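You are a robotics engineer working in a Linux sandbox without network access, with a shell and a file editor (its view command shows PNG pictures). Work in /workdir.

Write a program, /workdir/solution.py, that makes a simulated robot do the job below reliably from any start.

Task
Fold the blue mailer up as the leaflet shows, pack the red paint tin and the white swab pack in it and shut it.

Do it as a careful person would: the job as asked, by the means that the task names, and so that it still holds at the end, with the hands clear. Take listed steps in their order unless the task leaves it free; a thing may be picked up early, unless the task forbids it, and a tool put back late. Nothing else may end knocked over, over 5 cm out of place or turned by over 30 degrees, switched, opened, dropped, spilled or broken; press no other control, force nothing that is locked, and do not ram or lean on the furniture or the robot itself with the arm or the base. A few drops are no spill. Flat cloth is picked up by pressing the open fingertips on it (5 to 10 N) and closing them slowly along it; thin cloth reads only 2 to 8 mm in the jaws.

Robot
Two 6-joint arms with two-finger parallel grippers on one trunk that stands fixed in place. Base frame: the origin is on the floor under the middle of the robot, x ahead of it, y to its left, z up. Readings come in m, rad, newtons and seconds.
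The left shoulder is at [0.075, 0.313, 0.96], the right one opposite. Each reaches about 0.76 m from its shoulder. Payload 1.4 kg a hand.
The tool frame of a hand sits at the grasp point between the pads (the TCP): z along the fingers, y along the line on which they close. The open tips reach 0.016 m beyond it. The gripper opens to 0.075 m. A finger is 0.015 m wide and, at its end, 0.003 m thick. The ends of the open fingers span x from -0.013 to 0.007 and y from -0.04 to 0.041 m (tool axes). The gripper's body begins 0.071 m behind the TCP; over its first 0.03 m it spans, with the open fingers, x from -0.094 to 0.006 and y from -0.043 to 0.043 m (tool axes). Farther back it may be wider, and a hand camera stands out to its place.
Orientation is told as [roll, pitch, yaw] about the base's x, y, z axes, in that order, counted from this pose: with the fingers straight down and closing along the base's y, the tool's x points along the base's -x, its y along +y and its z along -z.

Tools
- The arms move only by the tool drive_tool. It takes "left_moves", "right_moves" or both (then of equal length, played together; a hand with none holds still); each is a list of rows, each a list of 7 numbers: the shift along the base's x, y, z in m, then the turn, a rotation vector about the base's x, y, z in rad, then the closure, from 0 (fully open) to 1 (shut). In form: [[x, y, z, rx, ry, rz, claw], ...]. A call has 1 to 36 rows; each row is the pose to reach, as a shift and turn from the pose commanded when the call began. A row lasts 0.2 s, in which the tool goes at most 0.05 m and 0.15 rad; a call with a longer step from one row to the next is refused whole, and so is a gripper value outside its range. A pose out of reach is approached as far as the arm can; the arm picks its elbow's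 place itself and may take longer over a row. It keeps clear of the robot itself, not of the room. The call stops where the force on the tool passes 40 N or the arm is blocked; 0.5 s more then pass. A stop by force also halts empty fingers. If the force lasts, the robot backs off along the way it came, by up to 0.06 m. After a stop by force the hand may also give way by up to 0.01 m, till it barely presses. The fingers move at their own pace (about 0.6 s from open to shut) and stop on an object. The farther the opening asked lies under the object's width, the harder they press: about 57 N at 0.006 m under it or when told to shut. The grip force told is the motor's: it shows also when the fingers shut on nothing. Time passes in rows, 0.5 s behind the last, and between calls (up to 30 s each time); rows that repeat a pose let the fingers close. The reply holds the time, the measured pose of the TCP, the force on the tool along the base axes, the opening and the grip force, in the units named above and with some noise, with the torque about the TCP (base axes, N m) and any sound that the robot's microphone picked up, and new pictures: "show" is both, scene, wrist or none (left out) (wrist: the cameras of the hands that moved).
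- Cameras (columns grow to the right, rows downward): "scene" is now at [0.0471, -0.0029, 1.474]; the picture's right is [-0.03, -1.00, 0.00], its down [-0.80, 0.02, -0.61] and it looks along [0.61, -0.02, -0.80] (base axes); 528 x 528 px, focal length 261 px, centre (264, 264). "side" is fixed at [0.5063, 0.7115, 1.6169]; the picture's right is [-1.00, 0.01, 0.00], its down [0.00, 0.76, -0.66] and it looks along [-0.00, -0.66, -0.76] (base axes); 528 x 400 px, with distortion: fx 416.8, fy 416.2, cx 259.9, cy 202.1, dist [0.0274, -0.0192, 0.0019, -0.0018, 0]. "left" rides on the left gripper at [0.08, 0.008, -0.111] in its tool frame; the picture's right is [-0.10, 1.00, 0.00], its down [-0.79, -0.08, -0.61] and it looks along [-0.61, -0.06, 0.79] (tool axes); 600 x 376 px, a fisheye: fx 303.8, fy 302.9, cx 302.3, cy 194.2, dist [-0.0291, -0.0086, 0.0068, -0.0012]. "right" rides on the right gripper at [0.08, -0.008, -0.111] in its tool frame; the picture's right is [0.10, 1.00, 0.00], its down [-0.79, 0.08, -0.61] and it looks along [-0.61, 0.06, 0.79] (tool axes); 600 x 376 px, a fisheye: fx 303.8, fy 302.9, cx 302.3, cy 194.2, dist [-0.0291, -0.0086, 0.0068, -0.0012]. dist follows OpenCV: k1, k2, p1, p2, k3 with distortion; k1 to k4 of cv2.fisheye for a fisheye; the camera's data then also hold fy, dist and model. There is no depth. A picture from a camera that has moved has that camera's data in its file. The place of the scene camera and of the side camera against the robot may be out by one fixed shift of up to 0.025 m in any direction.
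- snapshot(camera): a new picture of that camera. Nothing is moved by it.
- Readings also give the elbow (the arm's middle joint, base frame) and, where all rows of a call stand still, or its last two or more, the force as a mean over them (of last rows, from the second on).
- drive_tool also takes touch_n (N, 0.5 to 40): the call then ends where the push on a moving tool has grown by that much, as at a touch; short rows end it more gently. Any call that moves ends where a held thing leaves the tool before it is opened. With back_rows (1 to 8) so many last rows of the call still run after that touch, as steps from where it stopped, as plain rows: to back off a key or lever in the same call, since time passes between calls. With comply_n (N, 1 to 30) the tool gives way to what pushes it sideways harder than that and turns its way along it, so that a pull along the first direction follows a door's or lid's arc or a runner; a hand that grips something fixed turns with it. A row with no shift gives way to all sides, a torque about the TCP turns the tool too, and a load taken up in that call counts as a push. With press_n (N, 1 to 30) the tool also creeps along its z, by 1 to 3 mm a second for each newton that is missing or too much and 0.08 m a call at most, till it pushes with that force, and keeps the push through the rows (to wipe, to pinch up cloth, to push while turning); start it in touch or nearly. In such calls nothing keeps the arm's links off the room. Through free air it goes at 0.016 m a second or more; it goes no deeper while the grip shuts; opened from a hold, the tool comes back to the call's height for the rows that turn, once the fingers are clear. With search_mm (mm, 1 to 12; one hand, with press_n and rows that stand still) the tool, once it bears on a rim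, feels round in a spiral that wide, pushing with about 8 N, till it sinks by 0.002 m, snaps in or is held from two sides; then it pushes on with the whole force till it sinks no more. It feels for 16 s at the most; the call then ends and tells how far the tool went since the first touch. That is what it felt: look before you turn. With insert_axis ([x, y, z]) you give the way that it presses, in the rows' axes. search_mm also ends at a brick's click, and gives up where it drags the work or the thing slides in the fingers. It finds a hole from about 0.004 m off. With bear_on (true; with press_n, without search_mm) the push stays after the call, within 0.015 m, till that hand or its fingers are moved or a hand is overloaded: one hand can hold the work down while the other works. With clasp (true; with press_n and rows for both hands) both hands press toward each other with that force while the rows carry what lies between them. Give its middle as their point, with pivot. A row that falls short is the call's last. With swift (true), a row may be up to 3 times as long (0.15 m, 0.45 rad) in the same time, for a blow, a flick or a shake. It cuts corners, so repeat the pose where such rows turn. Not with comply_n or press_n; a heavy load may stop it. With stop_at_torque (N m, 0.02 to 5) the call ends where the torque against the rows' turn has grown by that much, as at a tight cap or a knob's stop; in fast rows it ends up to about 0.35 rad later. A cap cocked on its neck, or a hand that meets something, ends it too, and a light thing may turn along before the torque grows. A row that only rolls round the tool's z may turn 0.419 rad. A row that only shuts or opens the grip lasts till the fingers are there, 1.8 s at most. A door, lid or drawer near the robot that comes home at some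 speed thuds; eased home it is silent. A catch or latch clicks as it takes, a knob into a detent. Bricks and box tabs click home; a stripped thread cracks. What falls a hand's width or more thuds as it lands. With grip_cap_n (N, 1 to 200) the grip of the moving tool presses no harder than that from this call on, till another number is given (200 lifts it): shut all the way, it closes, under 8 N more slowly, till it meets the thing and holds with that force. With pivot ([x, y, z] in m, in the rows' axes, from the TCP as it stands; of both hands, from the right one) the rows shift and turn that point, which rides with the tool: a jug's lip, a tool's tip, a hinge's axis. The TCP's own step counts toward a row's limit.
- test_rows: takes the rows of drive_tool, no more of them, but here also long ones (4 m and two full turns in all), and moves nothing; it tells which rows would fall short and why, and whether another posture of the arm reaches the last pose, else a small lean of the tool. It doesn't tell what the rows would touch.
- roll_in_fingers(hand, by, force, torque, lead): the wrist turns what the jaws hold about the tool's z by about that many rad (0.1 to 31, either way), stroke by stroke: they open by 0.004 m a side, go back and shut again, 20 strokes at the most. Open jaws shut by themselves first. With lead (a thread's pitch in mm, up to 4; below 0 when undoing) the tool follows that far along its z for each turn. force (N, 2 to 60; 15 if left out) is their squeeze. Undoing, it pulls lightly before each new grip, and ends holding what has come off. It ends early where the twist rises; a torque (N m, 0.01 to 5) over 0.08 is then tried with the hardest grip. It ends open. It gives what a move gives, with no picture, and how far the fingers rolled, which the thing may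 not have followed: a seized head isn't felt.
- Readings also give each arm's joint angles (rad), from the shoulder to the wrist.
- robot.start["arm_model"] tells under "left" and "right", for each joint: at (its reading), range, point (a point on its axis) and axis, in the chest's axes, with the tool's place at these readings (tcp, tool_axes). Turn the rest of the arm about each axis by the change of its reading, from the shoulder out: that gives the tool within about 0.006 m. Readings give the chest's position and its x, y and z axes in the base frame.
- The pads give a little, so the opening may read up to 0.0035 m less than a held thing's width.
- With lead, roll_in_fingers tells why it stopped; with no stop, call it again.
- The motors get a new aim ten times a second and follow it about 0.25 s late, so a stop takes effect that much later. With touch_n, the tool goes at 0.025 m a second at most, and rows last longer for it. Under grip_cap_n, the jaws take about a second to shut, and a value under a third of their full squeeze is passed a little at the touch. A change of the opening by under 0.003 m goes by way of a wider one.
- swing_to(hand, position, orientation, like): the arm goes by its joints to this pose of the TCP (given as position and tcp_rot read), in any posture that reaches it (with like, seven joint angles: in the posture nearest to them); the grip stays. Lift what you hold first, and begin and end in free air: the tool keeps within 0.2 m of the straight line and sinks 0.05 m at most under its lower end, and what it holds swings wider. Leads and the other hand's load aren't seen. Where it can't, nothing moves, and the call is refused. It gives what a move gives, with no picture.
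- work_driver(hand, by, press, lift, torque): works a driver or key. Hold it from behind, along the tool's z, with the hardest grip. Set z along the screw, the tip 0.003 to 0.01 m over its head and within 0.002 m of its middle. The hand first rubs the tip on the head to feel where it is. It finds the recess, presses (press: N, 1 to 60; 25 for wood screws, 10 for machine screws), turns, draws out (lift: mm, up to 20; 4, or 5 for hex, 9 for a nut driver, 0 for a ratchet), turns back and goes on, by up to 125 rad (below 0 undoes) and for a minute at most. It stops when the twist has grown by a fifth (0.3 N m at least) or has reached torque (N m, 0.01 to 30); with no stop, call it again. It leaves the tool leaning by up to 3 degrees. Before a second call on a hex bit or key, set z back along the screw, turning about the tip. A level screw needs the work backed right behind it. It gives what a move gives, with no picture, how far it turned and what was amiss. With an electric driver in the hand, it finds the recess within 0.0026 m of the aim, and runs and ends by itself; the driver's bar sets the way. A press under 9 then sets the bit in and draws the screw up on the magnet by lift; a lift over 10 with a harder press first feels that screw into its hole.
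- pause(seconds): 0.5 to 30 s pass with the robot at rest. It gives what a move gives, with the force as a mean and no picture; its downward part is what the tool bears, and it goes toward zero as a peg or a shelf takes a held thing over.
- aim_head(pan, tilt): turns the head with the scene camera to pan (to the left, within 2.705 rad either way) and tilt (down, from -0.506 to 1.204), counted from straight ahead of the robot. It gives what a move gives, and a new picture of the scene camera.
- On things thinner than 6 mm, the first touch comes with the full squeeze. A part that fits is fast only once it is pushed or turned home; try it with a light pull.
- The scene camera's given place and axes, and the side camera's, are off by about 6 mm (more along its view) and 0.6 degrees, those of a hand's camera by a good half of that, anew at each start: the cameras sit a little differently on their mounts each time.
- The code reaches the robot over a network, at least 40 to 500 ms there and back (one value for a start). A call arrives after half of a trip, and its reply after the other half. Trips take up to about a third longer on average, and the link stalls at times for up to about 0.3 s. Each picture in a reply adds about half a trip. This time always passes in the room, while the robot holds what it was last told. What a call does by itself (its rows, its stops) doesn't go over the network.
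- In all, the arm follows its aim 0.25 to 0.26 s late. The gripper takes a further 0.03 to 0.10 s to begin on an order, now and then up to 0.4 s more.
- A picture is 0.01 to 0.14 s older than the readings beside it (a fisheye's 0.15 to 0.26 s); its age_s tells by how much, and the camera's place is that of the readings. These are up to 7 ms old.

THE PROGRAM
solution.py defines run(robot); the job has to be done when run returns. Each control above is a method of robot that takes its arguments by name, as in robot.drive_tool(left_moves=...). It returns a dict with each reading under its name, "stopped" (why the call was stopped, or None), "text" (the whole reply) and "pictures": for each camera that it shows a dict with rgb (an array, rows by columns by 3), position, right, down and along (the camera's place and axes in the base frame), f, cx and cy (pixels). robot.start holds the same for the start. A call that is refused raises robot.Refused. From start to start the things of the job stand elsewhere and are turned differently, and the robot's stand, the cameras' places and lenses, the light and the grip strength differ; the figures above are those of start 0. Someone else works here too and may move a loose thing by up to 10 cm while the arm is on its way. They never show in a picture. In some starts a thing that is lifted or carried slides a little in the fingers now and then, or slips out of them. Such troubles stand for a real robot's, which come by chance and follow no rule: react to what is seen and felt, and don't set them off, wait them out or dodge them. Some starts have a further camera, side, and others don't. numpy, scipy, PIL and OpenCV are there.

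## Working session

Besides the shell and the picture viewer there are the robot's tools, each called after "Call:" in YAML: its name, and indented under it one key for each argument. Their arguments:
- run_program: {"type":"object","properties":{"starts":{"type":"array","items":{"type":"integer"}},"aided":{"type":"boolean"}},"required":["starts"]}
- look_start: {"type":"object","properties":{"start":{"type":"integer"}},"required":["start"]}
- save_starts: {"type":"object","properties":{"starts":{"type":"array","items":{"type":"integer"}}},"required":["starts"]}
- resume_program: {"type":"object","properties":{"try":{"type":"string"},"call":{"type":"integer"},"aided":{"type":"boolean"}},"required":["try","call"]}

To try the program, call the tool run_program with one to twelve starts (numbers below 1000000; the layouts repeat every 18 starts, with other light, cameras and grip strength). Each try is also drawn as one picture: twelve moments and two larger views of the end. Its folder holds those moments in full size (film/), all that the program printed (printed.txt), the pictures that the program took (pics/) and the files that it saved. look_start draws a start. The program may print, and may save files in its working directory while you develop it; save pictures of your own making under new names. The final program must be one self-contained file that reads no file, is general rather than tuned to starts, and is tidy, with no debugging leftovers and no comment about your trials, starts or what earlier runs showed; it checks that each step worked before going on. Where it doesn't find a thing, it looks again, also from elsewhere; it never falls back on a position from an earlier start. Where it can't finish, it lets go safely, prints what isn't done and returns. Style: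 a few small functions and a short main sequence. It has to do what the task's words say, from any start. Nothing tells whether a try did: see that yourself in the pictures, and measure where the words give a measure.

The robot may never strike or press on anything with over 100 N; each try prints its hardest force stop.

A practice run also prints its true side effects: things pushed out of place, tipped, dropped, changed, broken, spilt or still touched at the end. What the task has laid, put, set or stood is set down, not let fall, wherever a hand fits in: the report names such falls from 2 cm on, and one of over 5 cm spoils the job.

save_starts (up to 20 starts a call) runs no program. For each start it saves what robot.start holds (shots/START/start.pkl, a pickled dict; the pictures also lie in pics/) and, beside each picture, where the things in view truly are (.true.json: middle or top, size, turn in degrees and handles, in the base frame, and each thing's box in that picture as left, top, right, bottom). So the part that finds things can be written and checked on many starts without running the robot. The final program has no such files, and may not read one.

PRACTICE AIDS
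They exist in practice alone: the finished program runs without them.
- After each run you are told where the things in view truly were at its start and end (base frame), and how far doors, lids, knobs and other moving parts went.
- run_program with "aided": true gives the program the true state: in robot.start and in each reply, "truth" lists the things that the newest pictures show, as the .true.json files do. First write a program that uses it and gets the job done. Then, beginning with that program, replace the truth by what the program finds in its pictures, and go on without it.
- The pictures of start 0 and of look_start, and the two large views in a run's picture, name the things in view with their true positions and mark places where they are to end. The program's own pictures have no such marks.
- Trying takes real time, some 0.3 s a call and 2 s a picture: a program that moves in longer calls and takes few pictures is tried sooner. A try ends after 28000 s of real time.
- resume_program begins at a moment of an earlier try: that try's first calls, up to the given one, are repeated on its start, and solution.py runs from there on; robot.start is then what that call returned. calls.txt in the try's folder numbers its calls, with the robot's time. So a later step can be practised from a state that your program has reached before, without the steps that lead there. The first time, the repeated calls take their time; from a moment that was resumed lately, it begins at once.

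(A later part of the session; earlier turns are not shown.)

```bash
cd /workdir; sed -n 1,400p dev/steps.py
```

```text
# ---------------------------------------------------------------- the job

def mirrored(way):
    """A right-hand path point for the left hand."""
    flip, swap = np.diag([-1.0, 1, 1]), np.diag([1.0, -1, 1])
    key = tuple(np.round(np.abs(way.place), 3)); HINT['m', key] = {k.replace('right', 'left'): v for k, v in HINT.get(key, {}).items()}
    return Way(flip @ way.place, flip @ way.hand @ swap, way.gap, flip @ way.force, swap @ way.at)


def sided(name, path):
    return path if name == 'right' else [mirrored(way) for way in path]


def both(path):
    return {name: sided(name, path) for name in HANDS}


def outer_tip(gap):
    """Inner front corner of the right hand's right fingertip."""
    return 5, -gap / 2, 16


def calibrate(worker):
    """Look at the flat blank with both hand cameras from several postures."""
    views = {name: [] for name in HANDS}
    for i, (place, hand) in enumerate((((130, 60, 150), tool(40, 20, -10)), ((120, 40, 90), tool(70, 0, -45)),
                                       ((150, 130, 70), tool(30, 45, 0)), ((130, 90, 70), tool(0, 15, 0)))):
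        worker.move(**both([Way(place, hand, OPEN)]), hold=1)
        worker.look(*HANDS, rough=i < 2)
        for picture in worker.pictures:
            views[picture.name].append(picture)
    for pictures in views.values():
        worker.belief.fit_mount(pictures)
    worker.recalibrate()


def arc(crease, radius, angle):
    """Point at this distance from an upward-folding crease at u = crease, and the way out along the panel."""
    out = np.array([np.cos(np.radians(angle)), 0, np.sin(np.radians(angle))])
    return np.array([crease, 0, 1.5]) + radius * out, out


def on(panel, u, v, angles):
    """Where a point on the outer face of the blank lies with the creases at these angles, and the way inward."""
    rot, shift = panel_frames(angles)[panel]
    return rot @ [u, v, -1.5] + shift, rot[:, 2]


def sprung(peak):
    """Angle to which a crease springs back."""
    return 0.56 * (peak - 10)


def rest_height(hand, gap=0):
    """Height of the middle of the fingertips when their lowest corner is at zero."""
    return -min(hand[2] @ [x, y * (gap / 2 + 3), 0] for x in (-9, 6) for y in (-1, 1))


def reach(worker, name, u, v):
    """Level distance of a point of the mailer's frame from the foot of an arm."""
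    origin, frame = worker.belief.frame()
    return np.linalg.norm((origin + frame @ [u, v, 0] - worker.arms[name].points[0])[:2])


def distance(worker):
    """How far ahead of the robot the mailer lies."""
    return worker.belief.mean[Belief.POSE[0]]


def clamp(worker, u, v, force):
    """Set one finger of each open hand on the table beside two opposite edges and clamp the blank between them."""
    land, press = {}, {}
    for name, s in SIDE.items():
        pitch = np.clip((reach(worker, name, s * (u - 37), v) - 400) / 4, -12, 36)
        way = Way((u + 8, v, 0), tool(0, pitch, -7), 46, at=(5 if pitch > 0 else -8, -23, 16))
        land[name] = sided(name, [way.moved(0, 0, 35), way.moved(0, 0, 5), way.moved(0, 0, -2), way.but(force=(0, 0, -3))])
        press[name] = sided(name, [way.moved(-6, 0, 0, force=(-force, 0, -3))])
    worker.move(speed=(30, 15, 4), **land)
    worker.move(speed=3, hold=1, **press)
    span = worker.tip('right', press['right'][0].at)[0] - worker.tip('left', press['left'][0].at)[0]
    worker.p('SPAN', round(span - 2 * u))
    return {name: path[0] for name, path in press.items()} if span > 2 * u - 16 else None


def let_go(worker, out=15, up=110):
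    paths = {}
    for name, s in SIDE.items():
        way = worker.here(name)
        way = way.but(place=worker.tip(name, way.at), force=np.zeros(3))
        paths[name] = [way.moved(s * out, 0, w) for w in (3, up)]
    worker.move(speed=(10, 30), **paths)


def review(worker, *cameras, shift=3, yaw=2, expected=()):
    """Look at the mailer, which may have shifted and whose creases may or may not have the expected angles."""
    worker.belief.loosen(shift, yaw)
    for crease, angle in dict(expected).items():
        worker.belief.expect(crease, angle, 18)
    if not worker.look(*cameras, 'scene'):
        worker.p('DISAGREE')
    return worker.belief.angles()


def slide(worker, tolerance=15):
    """Clamp the flat blank by a pair of ears and slide it to its work place, square to the robot."""
    belief, goal, index = worker.belief, worker.place, Belief.POSE[[0, 1, 3]]
    worker.placed = True
    for _ in range(5):
        *now, yaw = belief.mean[index]
        shift = turn(-yaw * UP) @ [*np.subtract(goal, now), 0]
        if np.linalg.norm(shift) < tolerance and abs(yaw + 90) < tolerance / 3.5 and now[0] > 272:
            return
        far = max(reach(worker, name, s * 111, 80) for name, s in SIDE.items()) > 550
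        held = clamp(worker, 148, -75 if far else 80, 7)
        if held:
            paths = {name: [] for name in HANDS}
            for share in np.linspace(0, 1, 6):
                part = turn(share * (-90 - yaw) * UP)
                for name, way in held.items():
                    upright = turn([share * np.clip(shift[1] / 4, min(0, -57 * way.hand[1, 2]), 0), 0, 0])
                    paths[name].append(way.but(place=part @ way.place + share * shift, hand=part @ upright @ way.hand,
                                               force=part @ (way.force * [1, 1, 0.4])))
            worker.move(speed=10, hold=1, **paths)
            belief.mean[index] = *goal, -90
        let_go(worker)
        review(worker, *HANDS, shift=8 + 0.1 * np.linalg.norm(shift), yaw=3 + 0.1 * abs(yaw + 90))
    raise Trouble('the mailer does not slide into place')


def squeeze_wing(worker):
    """Clamp the lid by its wings and bend the right one up, so that a fingertip can get under it.
    The clamp eases as the wing rises, or the blank would shoot away when the crease gives."""
    held, angle = clamp(worker, 142, 197, 11), 0
    if held:
        way = held['right']
        floor = worker.tip('right', way.at)[2]
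        for drive in np.arange(2.5, 6.6, 0.65):
            edge, out = arc(87, 55, angle + 11)[0], arc(87, 55, angle + 6)[1]
            force = -np.interp(angle, (5, 15, 22), (11, 8.5, 7)) * out + drive * np.array([-out[2], 0, out[0]])
            worker.move(speed=4, right=[way.but(place=edge + [2, 197, floor - 1.5], hand=turn([0, angle + 6, 0]) @ way.hand, force=force)],
                        left=[held['left'].but(force=(-force[0], 0, -3))])
            angle = np.degrees(np.arcsin(np.clip((worker.tip('right', way.at)[2] - floor) / 55, 0, 1)))
            worker.p('NOW', round(angle))
            if angle > 29:
                break
        worker.snap('scene')
    let_go(worker, 30, 60)
    review(worker, 'right', shift=8, yaw=3, expected={'right wing': sprung(max(10, angle))})
    return angle > 24


def lid_path(angles):
    """Path on which the shut right hand, behind the lid, carries it and the back wall forward."""
    path = []
    for angle in angles:
        u, along, off, yaw, pitch, tilt = (np.interp(angle, (0, 20, 50, 80, 100, 115, 130, 160), row) for row in (
            (64, 64, 64, 62, 58, 40, 20, 10), (190, 188, 178, 170, 165, 150, 140, 135), (17, 16, 13, 9, 7, 6, 5, 4),
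            (0, 0, 0, 0, 5, 20, 40, 50), (20, 14, 10, 2, -10, -12, -12, -10), (-55, -66, -66, -58, -44, -38, -28, -25)))
        place, inward = on('lid', u, along, {'back': angle})
        path.append(hint(Way(place - off * inward, tool(yaw, pitch, tilt), 0, 2.0 * inward + [-1, 0, 0]), back=angle))
    return path


def press(place, hand, force, gap=0):
    """Path that sets the fingertips on the card at (u, v) and bears down."""
    way = Way((*place, 3 + rest_height(hand, gap)), hand, gap)
    return [way.moved(0, 0, 50), way.moved(0, 0, 5), way.moved(0, 0, -1), way.but(force=(0, 0, -force))]


def unpress(worker, name, up=50):
    way = worker.here(name).but(force=np.zeros(3))
    return [way, way.moved(0, 0, up)]


def unloaded(path):
    return [way.but(force=np.zeros(3)) for way in path]


def finger_points(gap):
    """Points on the two fingers, in the tool's frame."""
    depths = [-55, -37, -12, 16]
    return np.array([(x, s * (gap / 2 + y), z) for z in range(16, -55, -2) for s in (-1, 1)
                     for x in np.linspace(np.interp(z, depths, [-94, -55, -30, -9]), 6, 7)
                     for y in (0, np.interp(z, depths, [27, 17, 8, 3]))])


def against(panel, u, v, angles, hand, push=0, face=1):
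    """Path point at which the shut fingers, their tips at (u, v), lie against a panel's outer face (inner: -1)."""
    rot = panel_frames(angles)[panel][0]
    place, inward = on(panel, u, v, angles)
    points = (finger_points(0) - TIP) @ hand.T @ rot + [u, v, 0]
    outline = np.array(PANELS[panel][3], np.float32)
    depth = max(face * w for a, b, w in points if cv2.pointPolygonTest(outline, (a, b), False) >= 0)
    return hint(Way(place + (1.5 - face * (1.5 + depth)) * inward, hand, 0, face * push * inward), **angles)


def blend(angle, knots, *rows):
    return [np.interp(angle, knots, row) for row in rows]


ASIDE = Way((205, 0, 110), tool(75, 20, -15))
AWAY = Way((270, 20, 125), tool(50, 20, -10), OPEN)


def topple_path():
    """Path on which the shut left hand lays the upright lid back on the table, so that the base rears up."""
    path = []
    for slope in (86, 70, 55, 40, 25, 10, 0):
        pitch, tilt = blend(slope, (0, 86), (25, 45), (25, 45))
        back = max(65, slope)
        path.append(against('lid', -45, 228, {'back': back, 'base': back - slope}, tool(-90, pitch, tilt), face=-1))
    return [path[0].moved(-40, -40, 0)] + path + [path[-1].but(force=(0, 0, -4))]


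def grasp_front(base, front, gap=0, depth=22, press=0):
    """The right hand astride the front wall."""
    angles = {'base': base, 'front': front}
    place, inward = on('front', 62, depth - 123, angles)
    return hint(Way(place + 1.5 * inward, turn([90 - base - front, 0, 0]) @ tool(90, 0, -35), gap, (0, 0, -press)), **angles)


def ear_path(wall, slope, angles):
    """Path on which the shut right hand swings an ear in; the wall stands at this slope."""
    path, sign = [], 1 if wall == 'back' else -1
    for angle in angles:
        if wall == 'front':
            yaw, pitch, tilt = blend(angle, (0, 90, 150), (90, 80, 80), (12, 8, -5), (-38, -43, -43))
        else:
            yaw, pitch, tilt = blend(angle, (0, 30, 60, 90), (40, 40, 40, 60), (10, 20, 30, 30), (-50, -50, -38, -26))
        height = 80 + np.interp(angle, (0, 45), (1, 0)) * np.interp(slope, (45, 70), (12, 0))
        path.append(against(f'right {wall} ear', 132, sign * height, {wall: slope, f'right {wall} ear': angle}, tool(yaw, pitch, tilt), 2))
    return path


def side_way(outer, top, tilt, push, v=-20, gap=0, along=212):
    way = against('right inner', along, v, {'right outer': outer, 'right top': top},
                  tool(0, np.interp(outer, (30, 80), (0, 22)), tilt), push)
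    return way.but(gap=gap, at=(0, gap / 2, 16))


def die(u, w, gap, tilt, force=(0, 0, 0)):
    """The open right hand over its side wall, the inner fingertip at (u, w)."""
    return Way((u, -5, w), tool(0, 22, tilt), gap, force, (0, gap / 2, 16))


def nudge(slope, wing=0):
    """The shut right hand behind the lid's wing, with the back wall at this slope."""
    return against('right wing', 110, 170, {'back': slope, 'right wing': wing}, tool(0, 10, -45), 0.5)


OTHER = {'left': 'right', 'right': 'left'}


def go(worker, name, path, **options):
    """One hand follows a path that is written for the right hand."""
    worker.move(**{name: sided(name, path)}, **options)


def pinches(worker, name):
    """Whether there is card between the shut fingers."""
    return 1.2 < worker.arms[name].width < 5.5


def take_hold(worker, name):
    """Pinch the front wall from above and stand it upright; then the other hand, if it holds the wall, lets go."""
    lean = 0 if worker.holder else max(0, 65 * np.cos(np.radians(worker.belief.angles()['front'])))
    near = grasp_front(0, 88, 30)
    astride = near.moved(0, -lean / 2, -lean / 7, gap=min(OPEN, 30 + 1.2 * lean))
    above = astride.moved(0, 0, 47)
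    paths = {name: sided(name, [above.moved(40, 0, 30), above, astride, near])}
    if worker.holder:
        paths[worker.holder] = [holding(worker, front=88, force=(0, 0, 0))]
    worker.move(speed=(30, 20, 12, 6), **paths)
    go(worker, name, [near.but(gap=0)], hold=2)
    if not pinches(worker, name):
        go(worker, name, [near, above])
        raise Mishap('the front wall is not in the fingers')
    if worker.holder:
        release_front(worker)
    worker.belief.expect('front', 88, 2)
    anchor(worker, name)


def fold_ear(worker, name, wall):
    """Swing an ear in and on almost flat against its wall, so that it springs back to a right angle."""
    slope = worker.belief.angles()[wall]
    if wall == 'back':
        path = ear_path(wall, min(slope, 73), [*range(0, 166, 15), 172])
        entry = [path[0].moved(70, 10, 50), path[0].moved(40, 18, 5), path[0].moved(0, 18, 0)]
        leave = [path[4].moved(70, -10, 30)]
    else:
        path = ear_path(wall, slope, [*range(0, 151, 15), 160])
        entry, leave = [path[0].moved(20, -15, 60), path[0].moved(0, -10, 0)], []
    go(worker, name, unloaded(entry) + path, speed=(30, 15, 15, 10))
    worker.snap('scene')
    go(worker, name, unloaded(path[-2:3:-1] + leave + [ASIDE]), speed=20)


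UNDER = Way((212, -42, 8), tool(0, 10, -55))
RAISE = [(30, -55, 212), (45, -50, 208), (60, -45, 205), (75, -38, 205), (88, -32, 205)]


def raise_path():
    return [side_way(angle, 0, tilt, 1.5, along=along) for angle, tilt, along in RAISE]


def propping(outer, top, along, v, yaw, pitch, tilt, gap, push, prop=0):
    """The open right hand with one fingertip on the side wall and the other toward the back of the lid's wing."""
    way = against('right inner', along, v, {'right outer': outer, 'right top': top}, tool(yaw, pitch, tilt), push)
    return way.but(gap=gap, force=way.force - [0, prop, 0], at=(0, gap / 2, 16))


def turning(top, push, prop=3):
    along, v, yaw, pitch, tilt = blend(top, (0, 25, 40, 55, 72, 90), (210, 211, 208, 200, 192, 186), (2, 7, 9, 10, 10, 10),
                                       (80, 78, 76, 75, 75, 75), (20, 23, 24, 24, 24, 24), (-58, -58, -60, -60, -60, -60))
    return propping(91, top, along, v, yaw, pitch, tilt, 72, push, prop)


def leaning(top, push):
    """The same without a prop, for the second side."""
    along = np.interp(top, (25, 40, 55, 70, 85, 100), (212, 210, 204, 197, 193, 192))
    return side_way(91, top, top / 7 - 29, push, 0, 66, along)


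def turn_top(worker, name, pose):
    """Turn the inner half of the upright side wall level, pushing harder only while its crease does not give.
    The fingertip that lies on it tells how far it has come."""
    def bearing(place):
        return np.arctan2(97 - abs(place[0]), place[2] - 67)

    tops, top, push = np.arange(-10, 121, 10), 0, 4
    bearings = [bearing(pose(angle, 0).place) for angle in tops]
    for _ in range(12):
        work(worker, name, [pose(min(top + 20, 100), push).but(force=pose(top + 8, push).force)], speed=6)
        track(worker)
        last, top = top, np.interp(bearing(worker.tip(name, worker.arms[name].at)), bearings, tops)
        worker.p('TOP', round(top), push)
        if top > 90 or top > 80 and top < last + 7:
            worker.snap('scene')
            return
        push = min(8, push + 1.2) if top < last + 7 else max(4, push - 1.2)
    worker.snap('scene')
    if not worker.dry: raise Mishap('the side wall does not turn over')


def turn_over_propped(worker, name):
    """Stand the first side wall up and turn its inner half level. Until that half lies over the ears, the back wall
    springs open, so the hand's other finger holds it upright by the lid's wing."""
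    work(worker, name, raise_path()[:4], speed=12)
    work(worker, name, [propping(*row, 1) for row in (
        (74, 0, 200, 20, 30, 5, -50, 50), (74, 0, 190, 43, 58, -9, -58, OPEN), (86, 0, 186, 43, 62, -9, -58, OPEN),
        (85, 0, 200, 15, 72, 0, -58, OPEN))] + [turning(0, 2, 2)], speed=(12, 12, 8))
    track(worker)
    worker.snap('scene')
    turn_top(worker, name, turning)
    work(worker, name, [propping(*row, 66, 4.5) for row in (
        (91, 94, 187, 14, 50, 28, -50), (91, 97, 189, 10, 25, 28, -35), (91, 100, 192, 0, 0, 22, -15))], speed=9)
    track(worker)
    worker.snap('scene')


def turn_over(worker, name):
    """Stand the second side wall up and turn its inner half level."""
    work(worker, name, raise_path()[:-1] + [side_way(88, 0, -30, 1.5, -10, 66)], speed=12)
    track(worker)
    worker.snap('scene')
    turn_top(worker, name, leaning)
    work(worker, name, [leaning(100, 4)], speed=6)


def seat(w, gap, push=0):
    """The right hand lying along its side wall with a finger on either side, the edge of its body at height w."""
    return Way((min(94.5, 99.5 - gap / 2), -26, w), tool(0, 50, 0), gap, (0, 0, -push), (6, 0, -62.5))


def lock_side(worker, name):
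    """Squeeze the rolled side wall flat, which brings its tabs over their slots, and bear down on it until both click.
    The jaws ease meanwhile, because their pads would hold the inner half back."""
    arm, clicks = worker.arms[name], worker.clicks
    work(worker, name, [die(58, 56, 56, -10, (0, 0, -3)), die(62, 46, 44, -3, (2, 0, -2))], speed=6)
    work(worker, name, [die(68, 32, 34, 0, (2, 0, -1)), die(73, 28, 29, 0, (1, 0, 0)), seat(71, 28), seat(68, 28, 3)], speed=6)
    track(worker)
    worker.snap('scene')
    for push in (22, 25, 27, 27):
        level = np.clip(worker.tip(name, arm.at)[2], 66, 73)
        work(worker, name, [seat(level + 3, arm.gap), seat(level + 3, 0)], 91, speed=4, hold=3)
        tight = arm.width - 0.2
        if tight < 11:
            work(worker, name, [seat(level + 3, tight + 4.5)], 91, hold=1)
            work(worker, name, [seat(level + 3, tight)], 91, hold=2)
            work(worker, name, [seat(level, tight, push)], 91, hold=8)
            worker.snap('scene')
            work(worker, name, [seat(level, tight, push).but(gap=15)], 91, hold=4)
        worker.snap('scene')
        if worker.clicks >= clicks + 2:
            break
        work(worker, name, [seat(level, 22, 3)], speed=4, hold=1)
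    clear = seat(75, 30)
```

```bash
cd /workdir; sed -n 400,790p dev/steps.py
```

```text
    clear = seat(75, 30)
    work(worker, name, [clear, clear.moved(0, -15, 70, hand=tool(0, 25, 0)), ASIDE], speed=(8, 20, 30), hold=1)
    return worker.clicks >= clicks + 2


def open_wing(worker, name):
    """Push the raised wing of the lid back, out of the side wall's way."""
    first = max(45, worker.belief.angles()[name + ' wing'] + 20)
    path = [against('right wing', 132, 190, {'back': 83, 'right wing': angle}, tool(60, 30, -35), face=-1) for angle in (first, 20, -18)]
    go(worker, name, [path[0].moved(60, -40, 0), path[0].moved(0, -15, 0), *path, path[0], path[0].moved(60, -40, 0)], speed=(30, 20, 10))
    worker.belief.expect(name + ' wing', 12, 5)


def lower_wing(worker):
    """Push a wing that stands too steep to be a ramp back down."""
    steep = worker.belief.angles()['right wing'] + 25
    path = [against('right wing', 128, 195, {'right wing': angle}, tool(0, 20, tilt), face=-1)
            for angle, tilt in ((steep, -25), (45, -25), (20, -25), (3, -25))]
    go(worker, 'right', [path[0].moved(0, 0, 45), *path, path[-1].but(force=(0, 0, -1)), path[-1].moved(40, 0, 45)], speed=(30, 15, 10), hold=1)
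    worker.snap('scene')


def lift_lid(worker):
    """With a fingertip under the raised wing and then under the lid, bend the back wall up."""
    first = Way((150, 190, 3), tool(0, 20, -55), at=(6, -3, 16))
    if worker.belief.angles()['right wing'] > 42:
        lower_wing(worker)
    worker.move(speed=(30, 10, 4), left=press((-38, -8), tool(-90, np.interp(worker.place[0], (285, 330), (6, 10)), 5), 20),
                right=[first.moved(6, 0, 40), first.moved(2, 0, 7), first])
    worker.move(speed=6, right=[first.moved(-40, 0, 0), first.moved(-78, 0, 1, force=(-2, 0, 1))])
    worker.move(speed=12, right=lid_path(range(20, 91, 10)))
    worker.snap('scene')
    worker.move(speed=15, right=unloaded(lid_path(range(80, 20, -10))))
    worker.move(left=unpress(worker, 'left'))


def overbend_back_wall(worker, from_aside):
    """Carry the lid on until the ears bear on the side panels, so that the back wall stays as steep as it can."""
    worker.move(speed=(30, 30, 10, 4), left=press((-152, 20 + max(0, 300 - distance(worker))), tool(0, 0, 38), 22))
    if from_aside:
        low = unloaded(lid_path([20]))[0]
        worker.move(speed=(30, 15), right=[low.moved(130, 10, 10), low])
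    worker.move(speed=12, right=lid_path([*range(40, 141, 10), 146]))
    worker.snap('scene')
    path = unloaded(lid_path(range(130, 40, -10)))
    worker.move(speed=15, right=path)
    worker.move(right=[path[-1].moved(120, 10, 20), ASIDE], left=unpress(worker, 'left') + sided('left', [ASIDE]), hold=1)


def topple(worker, name):
    """The other hand lays the lid back, so that the base rears up and this one can get at the front wall."""
    other = OTHER[name]
    worker.move(speed=(30, 15, 12), **{other: sided(name, topple_path()), name: sided(name, [Way((215, -40, 190), tool(70, 20, -25), OPEN)])})
    worker.move(**{other: unpress(worker, other) + sided(other, [Way((220, 110, 150), tool(60, 20, -20))])}, hold=1)


def stand_front_wall(worker, name):
    """Take the front wall of the toppled mailer and lay the base down under it."""
    belief = worker.belief
    base = belief.angles()['base']
    hand = grasp_front(max(base, 58), 0).hand
    above, astride = (grasp_front(base, 0, OPEN, depth).but(hand=hand) for depth in (-30, 22))
    go(worker, name, [above, astride], speed=(30, 15))
    go(worker, name, [astride.but(gap=0)], hold=2)
    if not pinches(worker, name):
        go(worker, name, [astride, above])
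        raise Mishap('the front wall is not in the fingers')
    room = max(0, 300 - distance(worker))
    go(worker, name, [grasp_front(tipped, front, press=2).moved(0, room * np.interp(front, (37, 75), (0, 1)), 0) for tipped, front in (
        (base - 8, 18), (base - 17, 37), (base - 26, 54), (20, 75), (10, 90), (0, 105), (0, 88))], speed=12)
    belief.mean[Belief.POSE[0]] += room
    belief.expect('base', 0, 0.05)
    belief.expect('front', 88, 3)
    anchor(worker, name)


def straighten_back_wall(worker, name):
    """Push the back wall, which the folding has opened, upright again by the lid's flat wing."""
    path = [nudge(slope) for slope in (60, 75, 85, 95)]
    go(worker, name, unloaded([path[0].moved(90, 0, 30), path[0].moved(50, 10, 15)]) + path, speed=(30, 20, 20, 12))
    worker.snap('scene')
    go(worker, name, unloaded([path[1], path[0].moved(110, 0, 30)]), speed=(12, 20))


def prebend_side(worker, name):
    """With a fingertip under the side wall: bend it up once, so that it stays raised, and come back under it."""
    path = raise_path()
    low = path[0].moved(40, 0, 0)
    work(worker, name, path, speed=12)
    work(worker, name, unloaded(path[-2::-1] + [low, low.moved(0, 20, 70)]), speed=15)
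    worker.belief.expect(name + ' outer', 41, 5)
    straighten_back_wall(worker, name)
    go(worker, name, unloaded([low.moved(0, 20, 70), UNDER.moved(35, -5, 5), UNDER.moved(0, 0, 2)]), speed=(30, 20, 12))


def anchor(worker, name):
    """Note how the front wall sits in the hand that pinches it."""
    rot, shift = panel_frames(worker.belief.angles())['front']
    hand = worker.belief.frame()[1].T @ worker.arms[name].pose()[1]
    worker.holder, worker.pinch = name, Way((worker.tip(name) - shift) @ rot, rot.T @ hand)


def holding(worker, base=0, front=86, force=(0, 0, -7)):
    """Path point at which the holding hand keeps the base and the front wall at these angles."""
    rot, shift = panel_frames({'base': base, 'front': front})['front']
    return Way(rot @ worker.pinch.place + shift, rot @ worker.pinch.hand, 0, force)


def track(worker):
    """The mailer has gone along with the hand that holds it."""
    if not pinches(worker, worker.holder):
        raise Mishap('the mailer has slipped out of the fingers')
    belief, pinch, (place, hand) = worker.belief, worker.pinch, worker.arms[worker.holder].pose()
    wall = hand @ pinch.hand.T
    across = wall[:, 0] @ belief.frame()[1]
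    belief.mean[Belief.POSE[3]] += np.degrees(np.arctan2(across[1], across[0]))
    origin, frame = belief.frame()
    foot = np.array([pinch.place[0], -59, 0])
    belief.mean[Belief.POSE[:2]] += (place + hand @ TIP + wall @ (foot - pinch.place) - origin - frame @ foot)[:2]
    belief.loosen(1.5, 1)


def carry(worker):
    """Slide the held mailer to its work place, square to the robot."""
    worker.belief.mean[Belief.POSE[[0, 1, 3]]] = *worker.place, -90
    worker.move(speed=12, **{worker.holder: [holding(worker, force=(0, 0, 0))] * 2 + [holding(worker)]})
    track(worker)


def work(worker, name, path, front=86, **options):
    """One hand follows a path, while the other holds the front wall at this angle against the push."""
    path = sided(name, path)
    braced = [holding(worker, 0, front, -way.force * [0.7, 0.7, 0] - 7 * UP) for way in path]
    worker.move(**{name: path, worker.holder: braced}, **options)


def get_under_side(worker, name):
    """The holding hand tips the mailer back, so that a fingertip can slip under the side wall."""
    free = (0, 0, 0)
    go(worker, name, [UNDER.moved(45, -10, 40)])
    worker.move(speed=(12, 20, 12), **{worker.holder: [holding(worker, 20, 78, free)],
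                                       name: sided(name, [UNDER.moved(45, -10, 30), UNDER.moved(35, -5, 0), UNDER])})
    worker.move(speed=8, **{worker.holder: [holding(worker, force=free)] * 3 + [holding(worker)],
                            name: sided(name, [side_way(20, 0, -55, 2, v=-30)])})
    track(worker)


def fold_wing(worker, name, stiff):
    """One finger swings a wing of the lid round; with the other behind the lid, the hand then pinches it nearly flat.
    The lid gives way forward until the wing's crease does."""
    angles, path = worker.belief.angles(), []
    hand = tool(90, -2, -60)
    for angle in (0, 15, 30, 45, 60, 80, 100, 115, 130, 145, 158, 170):
        slopes = (103, 107, 104, 97, 90) if stiff else (90, 93, 94, 93, 90)
        slope, radius = blend(angle, (0, 15, 30, 60, 100, 140), (angles['back'] + angles['lid'], *slopes), (45, 46, 46, 45, 45, 46))
        place, inward = on('right wing', 87 + radius, 196, {'back': 88, 'lid': slope - 88, 'right wing': angle})
        gap = min(66, 3 + 46 * np.sin(np.radians(angle)) + max(0, 135 - angle) / 2 + 60 * (angle < 90))
        path.append(hint(Way(place - 1.5 * inward, hand, gap, 2.5 * inward * (0 < angle < 150), (0, gap / 2 + 1.5, 16)), right_wing=angle, lid=slope - 88))
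    first = path[0].moved(0, 15, 0)
    wide = path[-1].moved(0, -54, 0, gap=OPEN, at=(0, OPEN / 2 + 1.5, 16))
    go(worker, name, [first.moved(50, -30, 5), first.moved(30, 0, 0), first])
    for part in (path[:3], path[3:5], path[5:8]):
        work(worker, name, part, speed=10)
        worker.snap(name)
    work(worker, name, path[8:], speed=8, hold=1)
    worker.snap(name, 'scene')
    go(worker, name, [wide, wide.moved(80, 0, 15), ASIDE.moved(0, 0, 30)], speed=(12, 25, 30), hold=1)
    worker.belief.expect(name + ' wing', 90, 8)
    worker.belief.expect('back', 88, 2)
    worker.belief.expect('lid', 3, 6)


def grasp_tuck(slope, lid, tuck, gap=0, out=0, push=0, drag=0):
    """The right hand astride the side edge of the tuck flap; `press` bears down on the lid's edge."""
    angles = {'back': slope, 'lid': lid, 'tuck': tuck}
    place, inward = on('tuck', 55 + out * 0.77, 278 + out * 0.64, angles)
    hand = turn([slope + lid + tuck - 90, 0, 0]) @ tool(90, 0, -50)
    edge = on('tuck', 55 + out * 0.77, 239 + out * 0.64, angles)[0]
    force = panel_frames(angles)['lid'][0] @ [0, -drag, push]
    return hint(Way(edge + 1.5 * inward, hand, gap, force, TIP + (edge - place) @ hand), lid=lid, tuck=tuck)

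def fold_tuck(worker, name, peak=112):
    """Pinch the tuck flap and bend it over; then, with the other hand out of the way, bend the lid forward by it."""
    slope = worker.belief.angles()['back']
    lid = worker.belief.angles()['lid']
    go(worker, name, [grasp_tuck(slope, lid, 0, 60, 45).moved(70, -20, -40)] + [grasp_tuck(slope, lid, 0, 60, out) for out in (45, 0)], speed=(30, 25, 12))
    go(worker, name, [grasp_tuck(slope, lid, 0)], hold=2)
    if worker.arms[name].width < 1.5:
        raise Trouble('the tuck flap is not in the fingers')
    work(worker, name, [grasp_tuck(slope, -angle * 0.29, angle) for angle in np.linspace(15, peak, 7)], speed=10, hold=1)
    worker.snap(name, 'scene')
    work(worker, name, [grasp_tuck(slope, lid, tuck) for lid, tuck in ((-22, 90), (-10, 70), (0, 62))], speed=12)
    release_front(worker)
    crease_lid(worker, name)


def lid_angle(worker, name):
    """How far the lid leans forward, going by the point of the hand that lies on it."""
    _, v, w = worker.tip(name, worker.arms[name].at)
    return np.degrees(np.arctan2(60 - v, w - 67))


def crease_lid(worker, name):
    """Bend the lid forward by the pinched tuck flap, so that it stays leaning."""
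    go(worker, name, [grasp_tuck(90, lid, min(58, 68 - lid), push=push, drag=6)
                      for lid, push in ((0, 0), (12, 1), (24, 2.5), (34, 3), (44, 2.5))], speed=10, hold=1)
    worker.snap('side')
    go(worker, name, [grasp_tuck(90, lid, 72 - lid, drag=drag) for lid, drag in ((36, 4), (26, 4), (16, 4), (16, 0))], speed=10, hold=1)
    clear = grasp_tuck(90, 16, 54, 24, 55)
    go(worker, name, [grasp_tuck(90, 16, 54, 24), clear, clear.moved(70, 0, 0), ASIDE], speed=(8, 15, 30), hold=1)
    worker.belief.expect('lid', 15, 8)
    worker.belief.expect('tuck', 54, 8)


def on_lid(lid, pitch, gap, push=0, drag=0):
    """The right hand with its rear fingertip on the lid, which leans forward by this angle."""
    place, inward = on('lid', 0, 214, {'back': 90, 'lid': lid})
    force = push * inward + drag * cross([1, 0, 0], inward)
    return hint(Way(place, tool(90, pitch, -15), gap, force, (0, -gap / 2, 16)), lid=lid)


def on_tuck(lid, tuck, gap):
    """The right hand with its front fingertip on the tuck flap."""
    place = on('tuck', 0, 273, {'back': 90, 'lid': lid, 'tuck': tuck})[0]
    return hint(Way(place, tool(90, 8, -15), gap, at=(0, gap / 2, 16)), lid=lid, tuck=tuck)


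def wedge(lid, push=0, drag=0):
    """The right hand holding the lid and its sharply folded tuck flap between its fingertips."""
    return hint(on_lid(lid, lid - 19, 31, push, drag), lid=lid, tuck=116)


def shut_lid(worker, name):
    """Squeeze the tuck flap round, lead it in behind the front wall and push the lid home.
    The other hand stands behind the back wall, so that the mailer does not slide away."""
    angles, other = worker.belief.angles(), OTHER[name]
    lid = angles['back'] + angles['lid'] - 90
    stop = against('back', 0, 107, {'back': 90}, tool(25, -15, -60))
    behind = [stop.moved(150, 20, 25, hand=tool(35, 10, -50)), stop.moved(70, 22, 5, hand=tool(25, -5, -60)), stop.moved(0, 15, 0)]

    def backed(path, brace, **options):
        worker.move(**{name: sided(name, path), other: sided(other, [stop.but(force=(0, -brace, 0))] * len(path))}, **options)
        worker.snap('side', 'right')

    first = on_tuck(lid, angles['tuck'], 58)
    go(worker, other, [*behind, stop], speed=(30, 25, 20, 8))
    go(worker, name, [first.moved(120, 0, 60), first.moved(0, 0, 35), first], speed=(30, 25, 10))
    backed([on_tuck(lid + 5, 75, 56), on_tuck(lid + 8, 95, 52), on_tuck(lid + 10, 112, 42), wedge(lid + 13, 0, 2)], 1, speed=5, hold=1)
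    for angle, push, drag in ((34, 1, 3), (44, 1.5, 3.5), (56, 1, 3), (68, 0, 2.5)):
        if angle > lid + 13:
            backed([wedge(angle, push, drag)], 1.5, speed=5, hold=angle > 40)
    path = [on_lid(lid, pitch, gap, push) for lid, pitch, gap, push in ((69, 30, 40, 1), (75, 12, 40, 2), (82, 8, 20, 2), (92, 8, 20, 2))]
    backed(path[:2], 0, speed=5)
    backed(path[2:] + [path[-1].but(force=(0, 0, -4))], 0, speed=5, hold=2)
    go(worker, name, unloaded([path[-1], path[-1].moved(0, 0, 20), path[-1].moved(0, 0, 140), ASIDE.moved(0, 0, 80)]), speed=(5, 5, 15, 30), hold=1)
    go(worker, other, [*behind[::-1], ASIDE], speed=(10, 25, 30), hold=1)
    worker.belief.expect('lid', 88, 8)
    worker.belief.expect('tuck', 90, 3)


def release_front(worker):
    name, above = worker.holder, grasp_front(0, 90, 30, -25)
    if worker.arms[name].force.any():
        worker.move(**{name: [holding(worker, force=(0, 0, 0))]}, hold=1)
    worker.move(**{name: [worker.here(name).but(gap=30)]}, hold=1)
    go(worker, name, [above, above.moved(50, 0, 40), ASIDE], speed=(12, 25, 30), hold=1)
    worker.holder = None


def reachable(worker, name, way):
    """Whether a hand gets to a path point, with its camera clear of the robot's trunk."""
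    (origin, frame), arm = worker.frame(), worker.arms[name]
    place, hand = origin + frame @ (way.place - way.hand @ way.at), frame @ way.hand
    nearest = min((place + hand @ [100, y, z])[0] for y in (-26, 26) for z in (-100, -140))
    return nearest > 180 and arm.inverse(place, hand, arm.goal)[1] < 3


def item_grasp(spot, height, lean=0, tilt=0, along=0, gap=OPEN):
    """The hand astride an item at spot (u, v, direction), `along` from its middle toward the hand's camera."""
    spin = turn((spot[2] - 90) * UP)
    hand = spin @ tool(0, lean, tilt)
    return Way([*spot[:2], height + 3.5 + rest_height(hand, 62)] + spin @ [0, -along, 0], hand, gap)


def hover(way):
    return way.moved(*(35 * UP - 35 * way.hand[:, 2]))


def plan_grasp(worker, name, item, spot):
    """The most upright grasp within reach: the item's spot as the hand will take it, the lean, the tilt and `along`."""
    choices = [(flip + skew, lean, tilt, along, abs(lean - 22) / 10 + abs(tilt) / 4 + abs(skew) / 7 + along / 20)
               for flip in (0, 180) for skew in (0, -15, 15) for lean in (-20, -10, 0, 12, 22, 31, 40, 48)
               for tilt in (0, -10, 10) for along in (0, ITEMS[item][0] / 5)]
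    for swing, *grip, _ in sorted(choices, key=lambda choice: choice[-1]):
        way = item_grasp(np.add(spot, [0, 0, swing]), 0, *grip)
        if reachable(worker, name, way) and reachable(worker, name, hover(way)):
            return way, grip
    raise Trouble(f'the {item} lies out of reach')


def lookout(name, u=250, v=70):
    return sided(name, [Way((u, v, 120), tool(20, 15, 0), OPEN)])


def locate(worker, item, name):
    """Where an item lies on the desk; if the head camera does not show it, look again from elsewhere."""
    for view in (None, (250, 70), (190, 20), (300, 150)):
        if view:
            worker.move(**{name: lookout(name, *view)}, hold=1)
        for camera in ('scene', *[name] * bool(view)):
            spot = find_item(worker, worker.picture(camera), item)
            if spot:
                return spot
    raise Trouble(f'the {item} is not to be seen')


def pick(worker, name, item):
    """Take an item from the desk, checking from close above that it still lies where it was seen.
    Returns how the hand holds it."""
    spot = None
    for _ in range(6):
        if not spot:
            spot = locate(worker, item, name)
            worker.move(**{name: lookout(name)})
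        way, grip = plan_grasp(worker, name, item, spot)
        worker.move(**{name: [hover(way)]}, hold=1)
        guess, spot = spot, find_item(worker, worker.picture(name), item)
        worker.p('ITEM', item, np.array(guess), np.array(spot or 0.0), grip)
        if not spot or np.hypot(*np.subtract(spot, guess)[:2]) > 25 or abs((spot[2] - guess[2] + 90) % 180 - 90) > 20:
            continue
        way, grip = plan_grasp(worker, name, item, spot)
        worker.move(speed=(20, 10), **{name: [way.moved(0, 0, 30), way]})
        worker.move(**{name: [way.but(gap=0)]}, hold=4, grip_cap_n=25)
        worker.move(speed=10, **{name: [way.moved(0, 0, 18, gap=0)]})
        if holds(worker, name, item):
            return grip
        worker.move(speed=10, **{name: [way.but(gap=worker.arms[name].gap), way, way, hover(way)]}, grip_cap_n=200)
        spot = None
    raise Trouble(f'the {item} cannot be picked up')


def holds(worker, name, item):
    if worker.dry: return True
    return abs(worker.arms[name].width - ITEMS[item][1]) < 7


def put(worker, name, item, way, route):
    """Carry the item along a route, set it down and draw the hand up. Returns whether it was still held."""
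    worker.move(speed=20, **{name: [point.but(gap=0) for point in route]}, hold=1)
    if holds(worker, name, item):
        worker.move(speed=(10, 4), **{name: [way.moved(0, 0, w, gap=0) for w in (6, -2)]}, hold=1)
    if worker.dry: o, f = worker.frame(); SPOTS[item] = (o + f @ way.place, np.degrees(np.arctan2(*(f @ way.hand[:, 0])[1::-1])))
    held, here = holds(worker, name, item), worker.here(name).but(gap=ITEMS[item][1] + 10)
    worker.move(**{name: [here]}, hold=2, grip_cap_n=200)
    worker.move(speed=(12, 25), **{name: [here.moved(0, 0, 25), here.but(place=[*here.place[:2], 110])]})
    return held


def park(worker, name, item):
    """Lay an item beside the mailer, where no hand passes low and it is easy to reach."""
    (origin, frame), (middle, axes) = worker.frame(), worker.belief.frame()
    blank = (np.concatenate([outline[0] for outline in OUTLINES]) @ axes.T + middle - origin) @ frame
    out = max([315, *(SIDE[name] * blank[np.abs(blank[:, 1] - 125) < 80, 0] + 58)])
    lean, _, along = pick(worker, name, item)
    way = item_grasp((SIDE[name] * out, 125, 90), 0, lean, 0, along)
    return put(worker, name, item, way, [way.moved(0, 0, 20)])


def pack(worker, name, item, height):
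    """Lay an item lengthwise in the mailer, at this height."""
    for _ in range(4):
        lean, _, along = pick(worker, name, item)
        if not 0 <= lean < 35:
            way = item_grasp((SIDE[name] * 260, 60, 90), 0, lean, 0, along)
            put(worker, name, item, way, [way.moved(0, 0, 20)])
            continue
        way = item_grasp((0, 2, 90 + 90 * SIDE[name]), height, lean, 0, along)
        beside = item_grasp((SIDE[name] * 215, -5, 90 + 80 * SIDE[name]), 0, lean, 0, along)
        held = put(worker, name, item, way, [beside.moved(0, 0, 20), beside.moved(0, 0, 82), way.moved(0, 0, 82 - height)])
        worker.snap(name, 'scene')
        go(worker, name, [ASIDE, AWAY], hold=1)
        if held:
            return
    raise Trouble(f'the {item} is not in the mailer')
```

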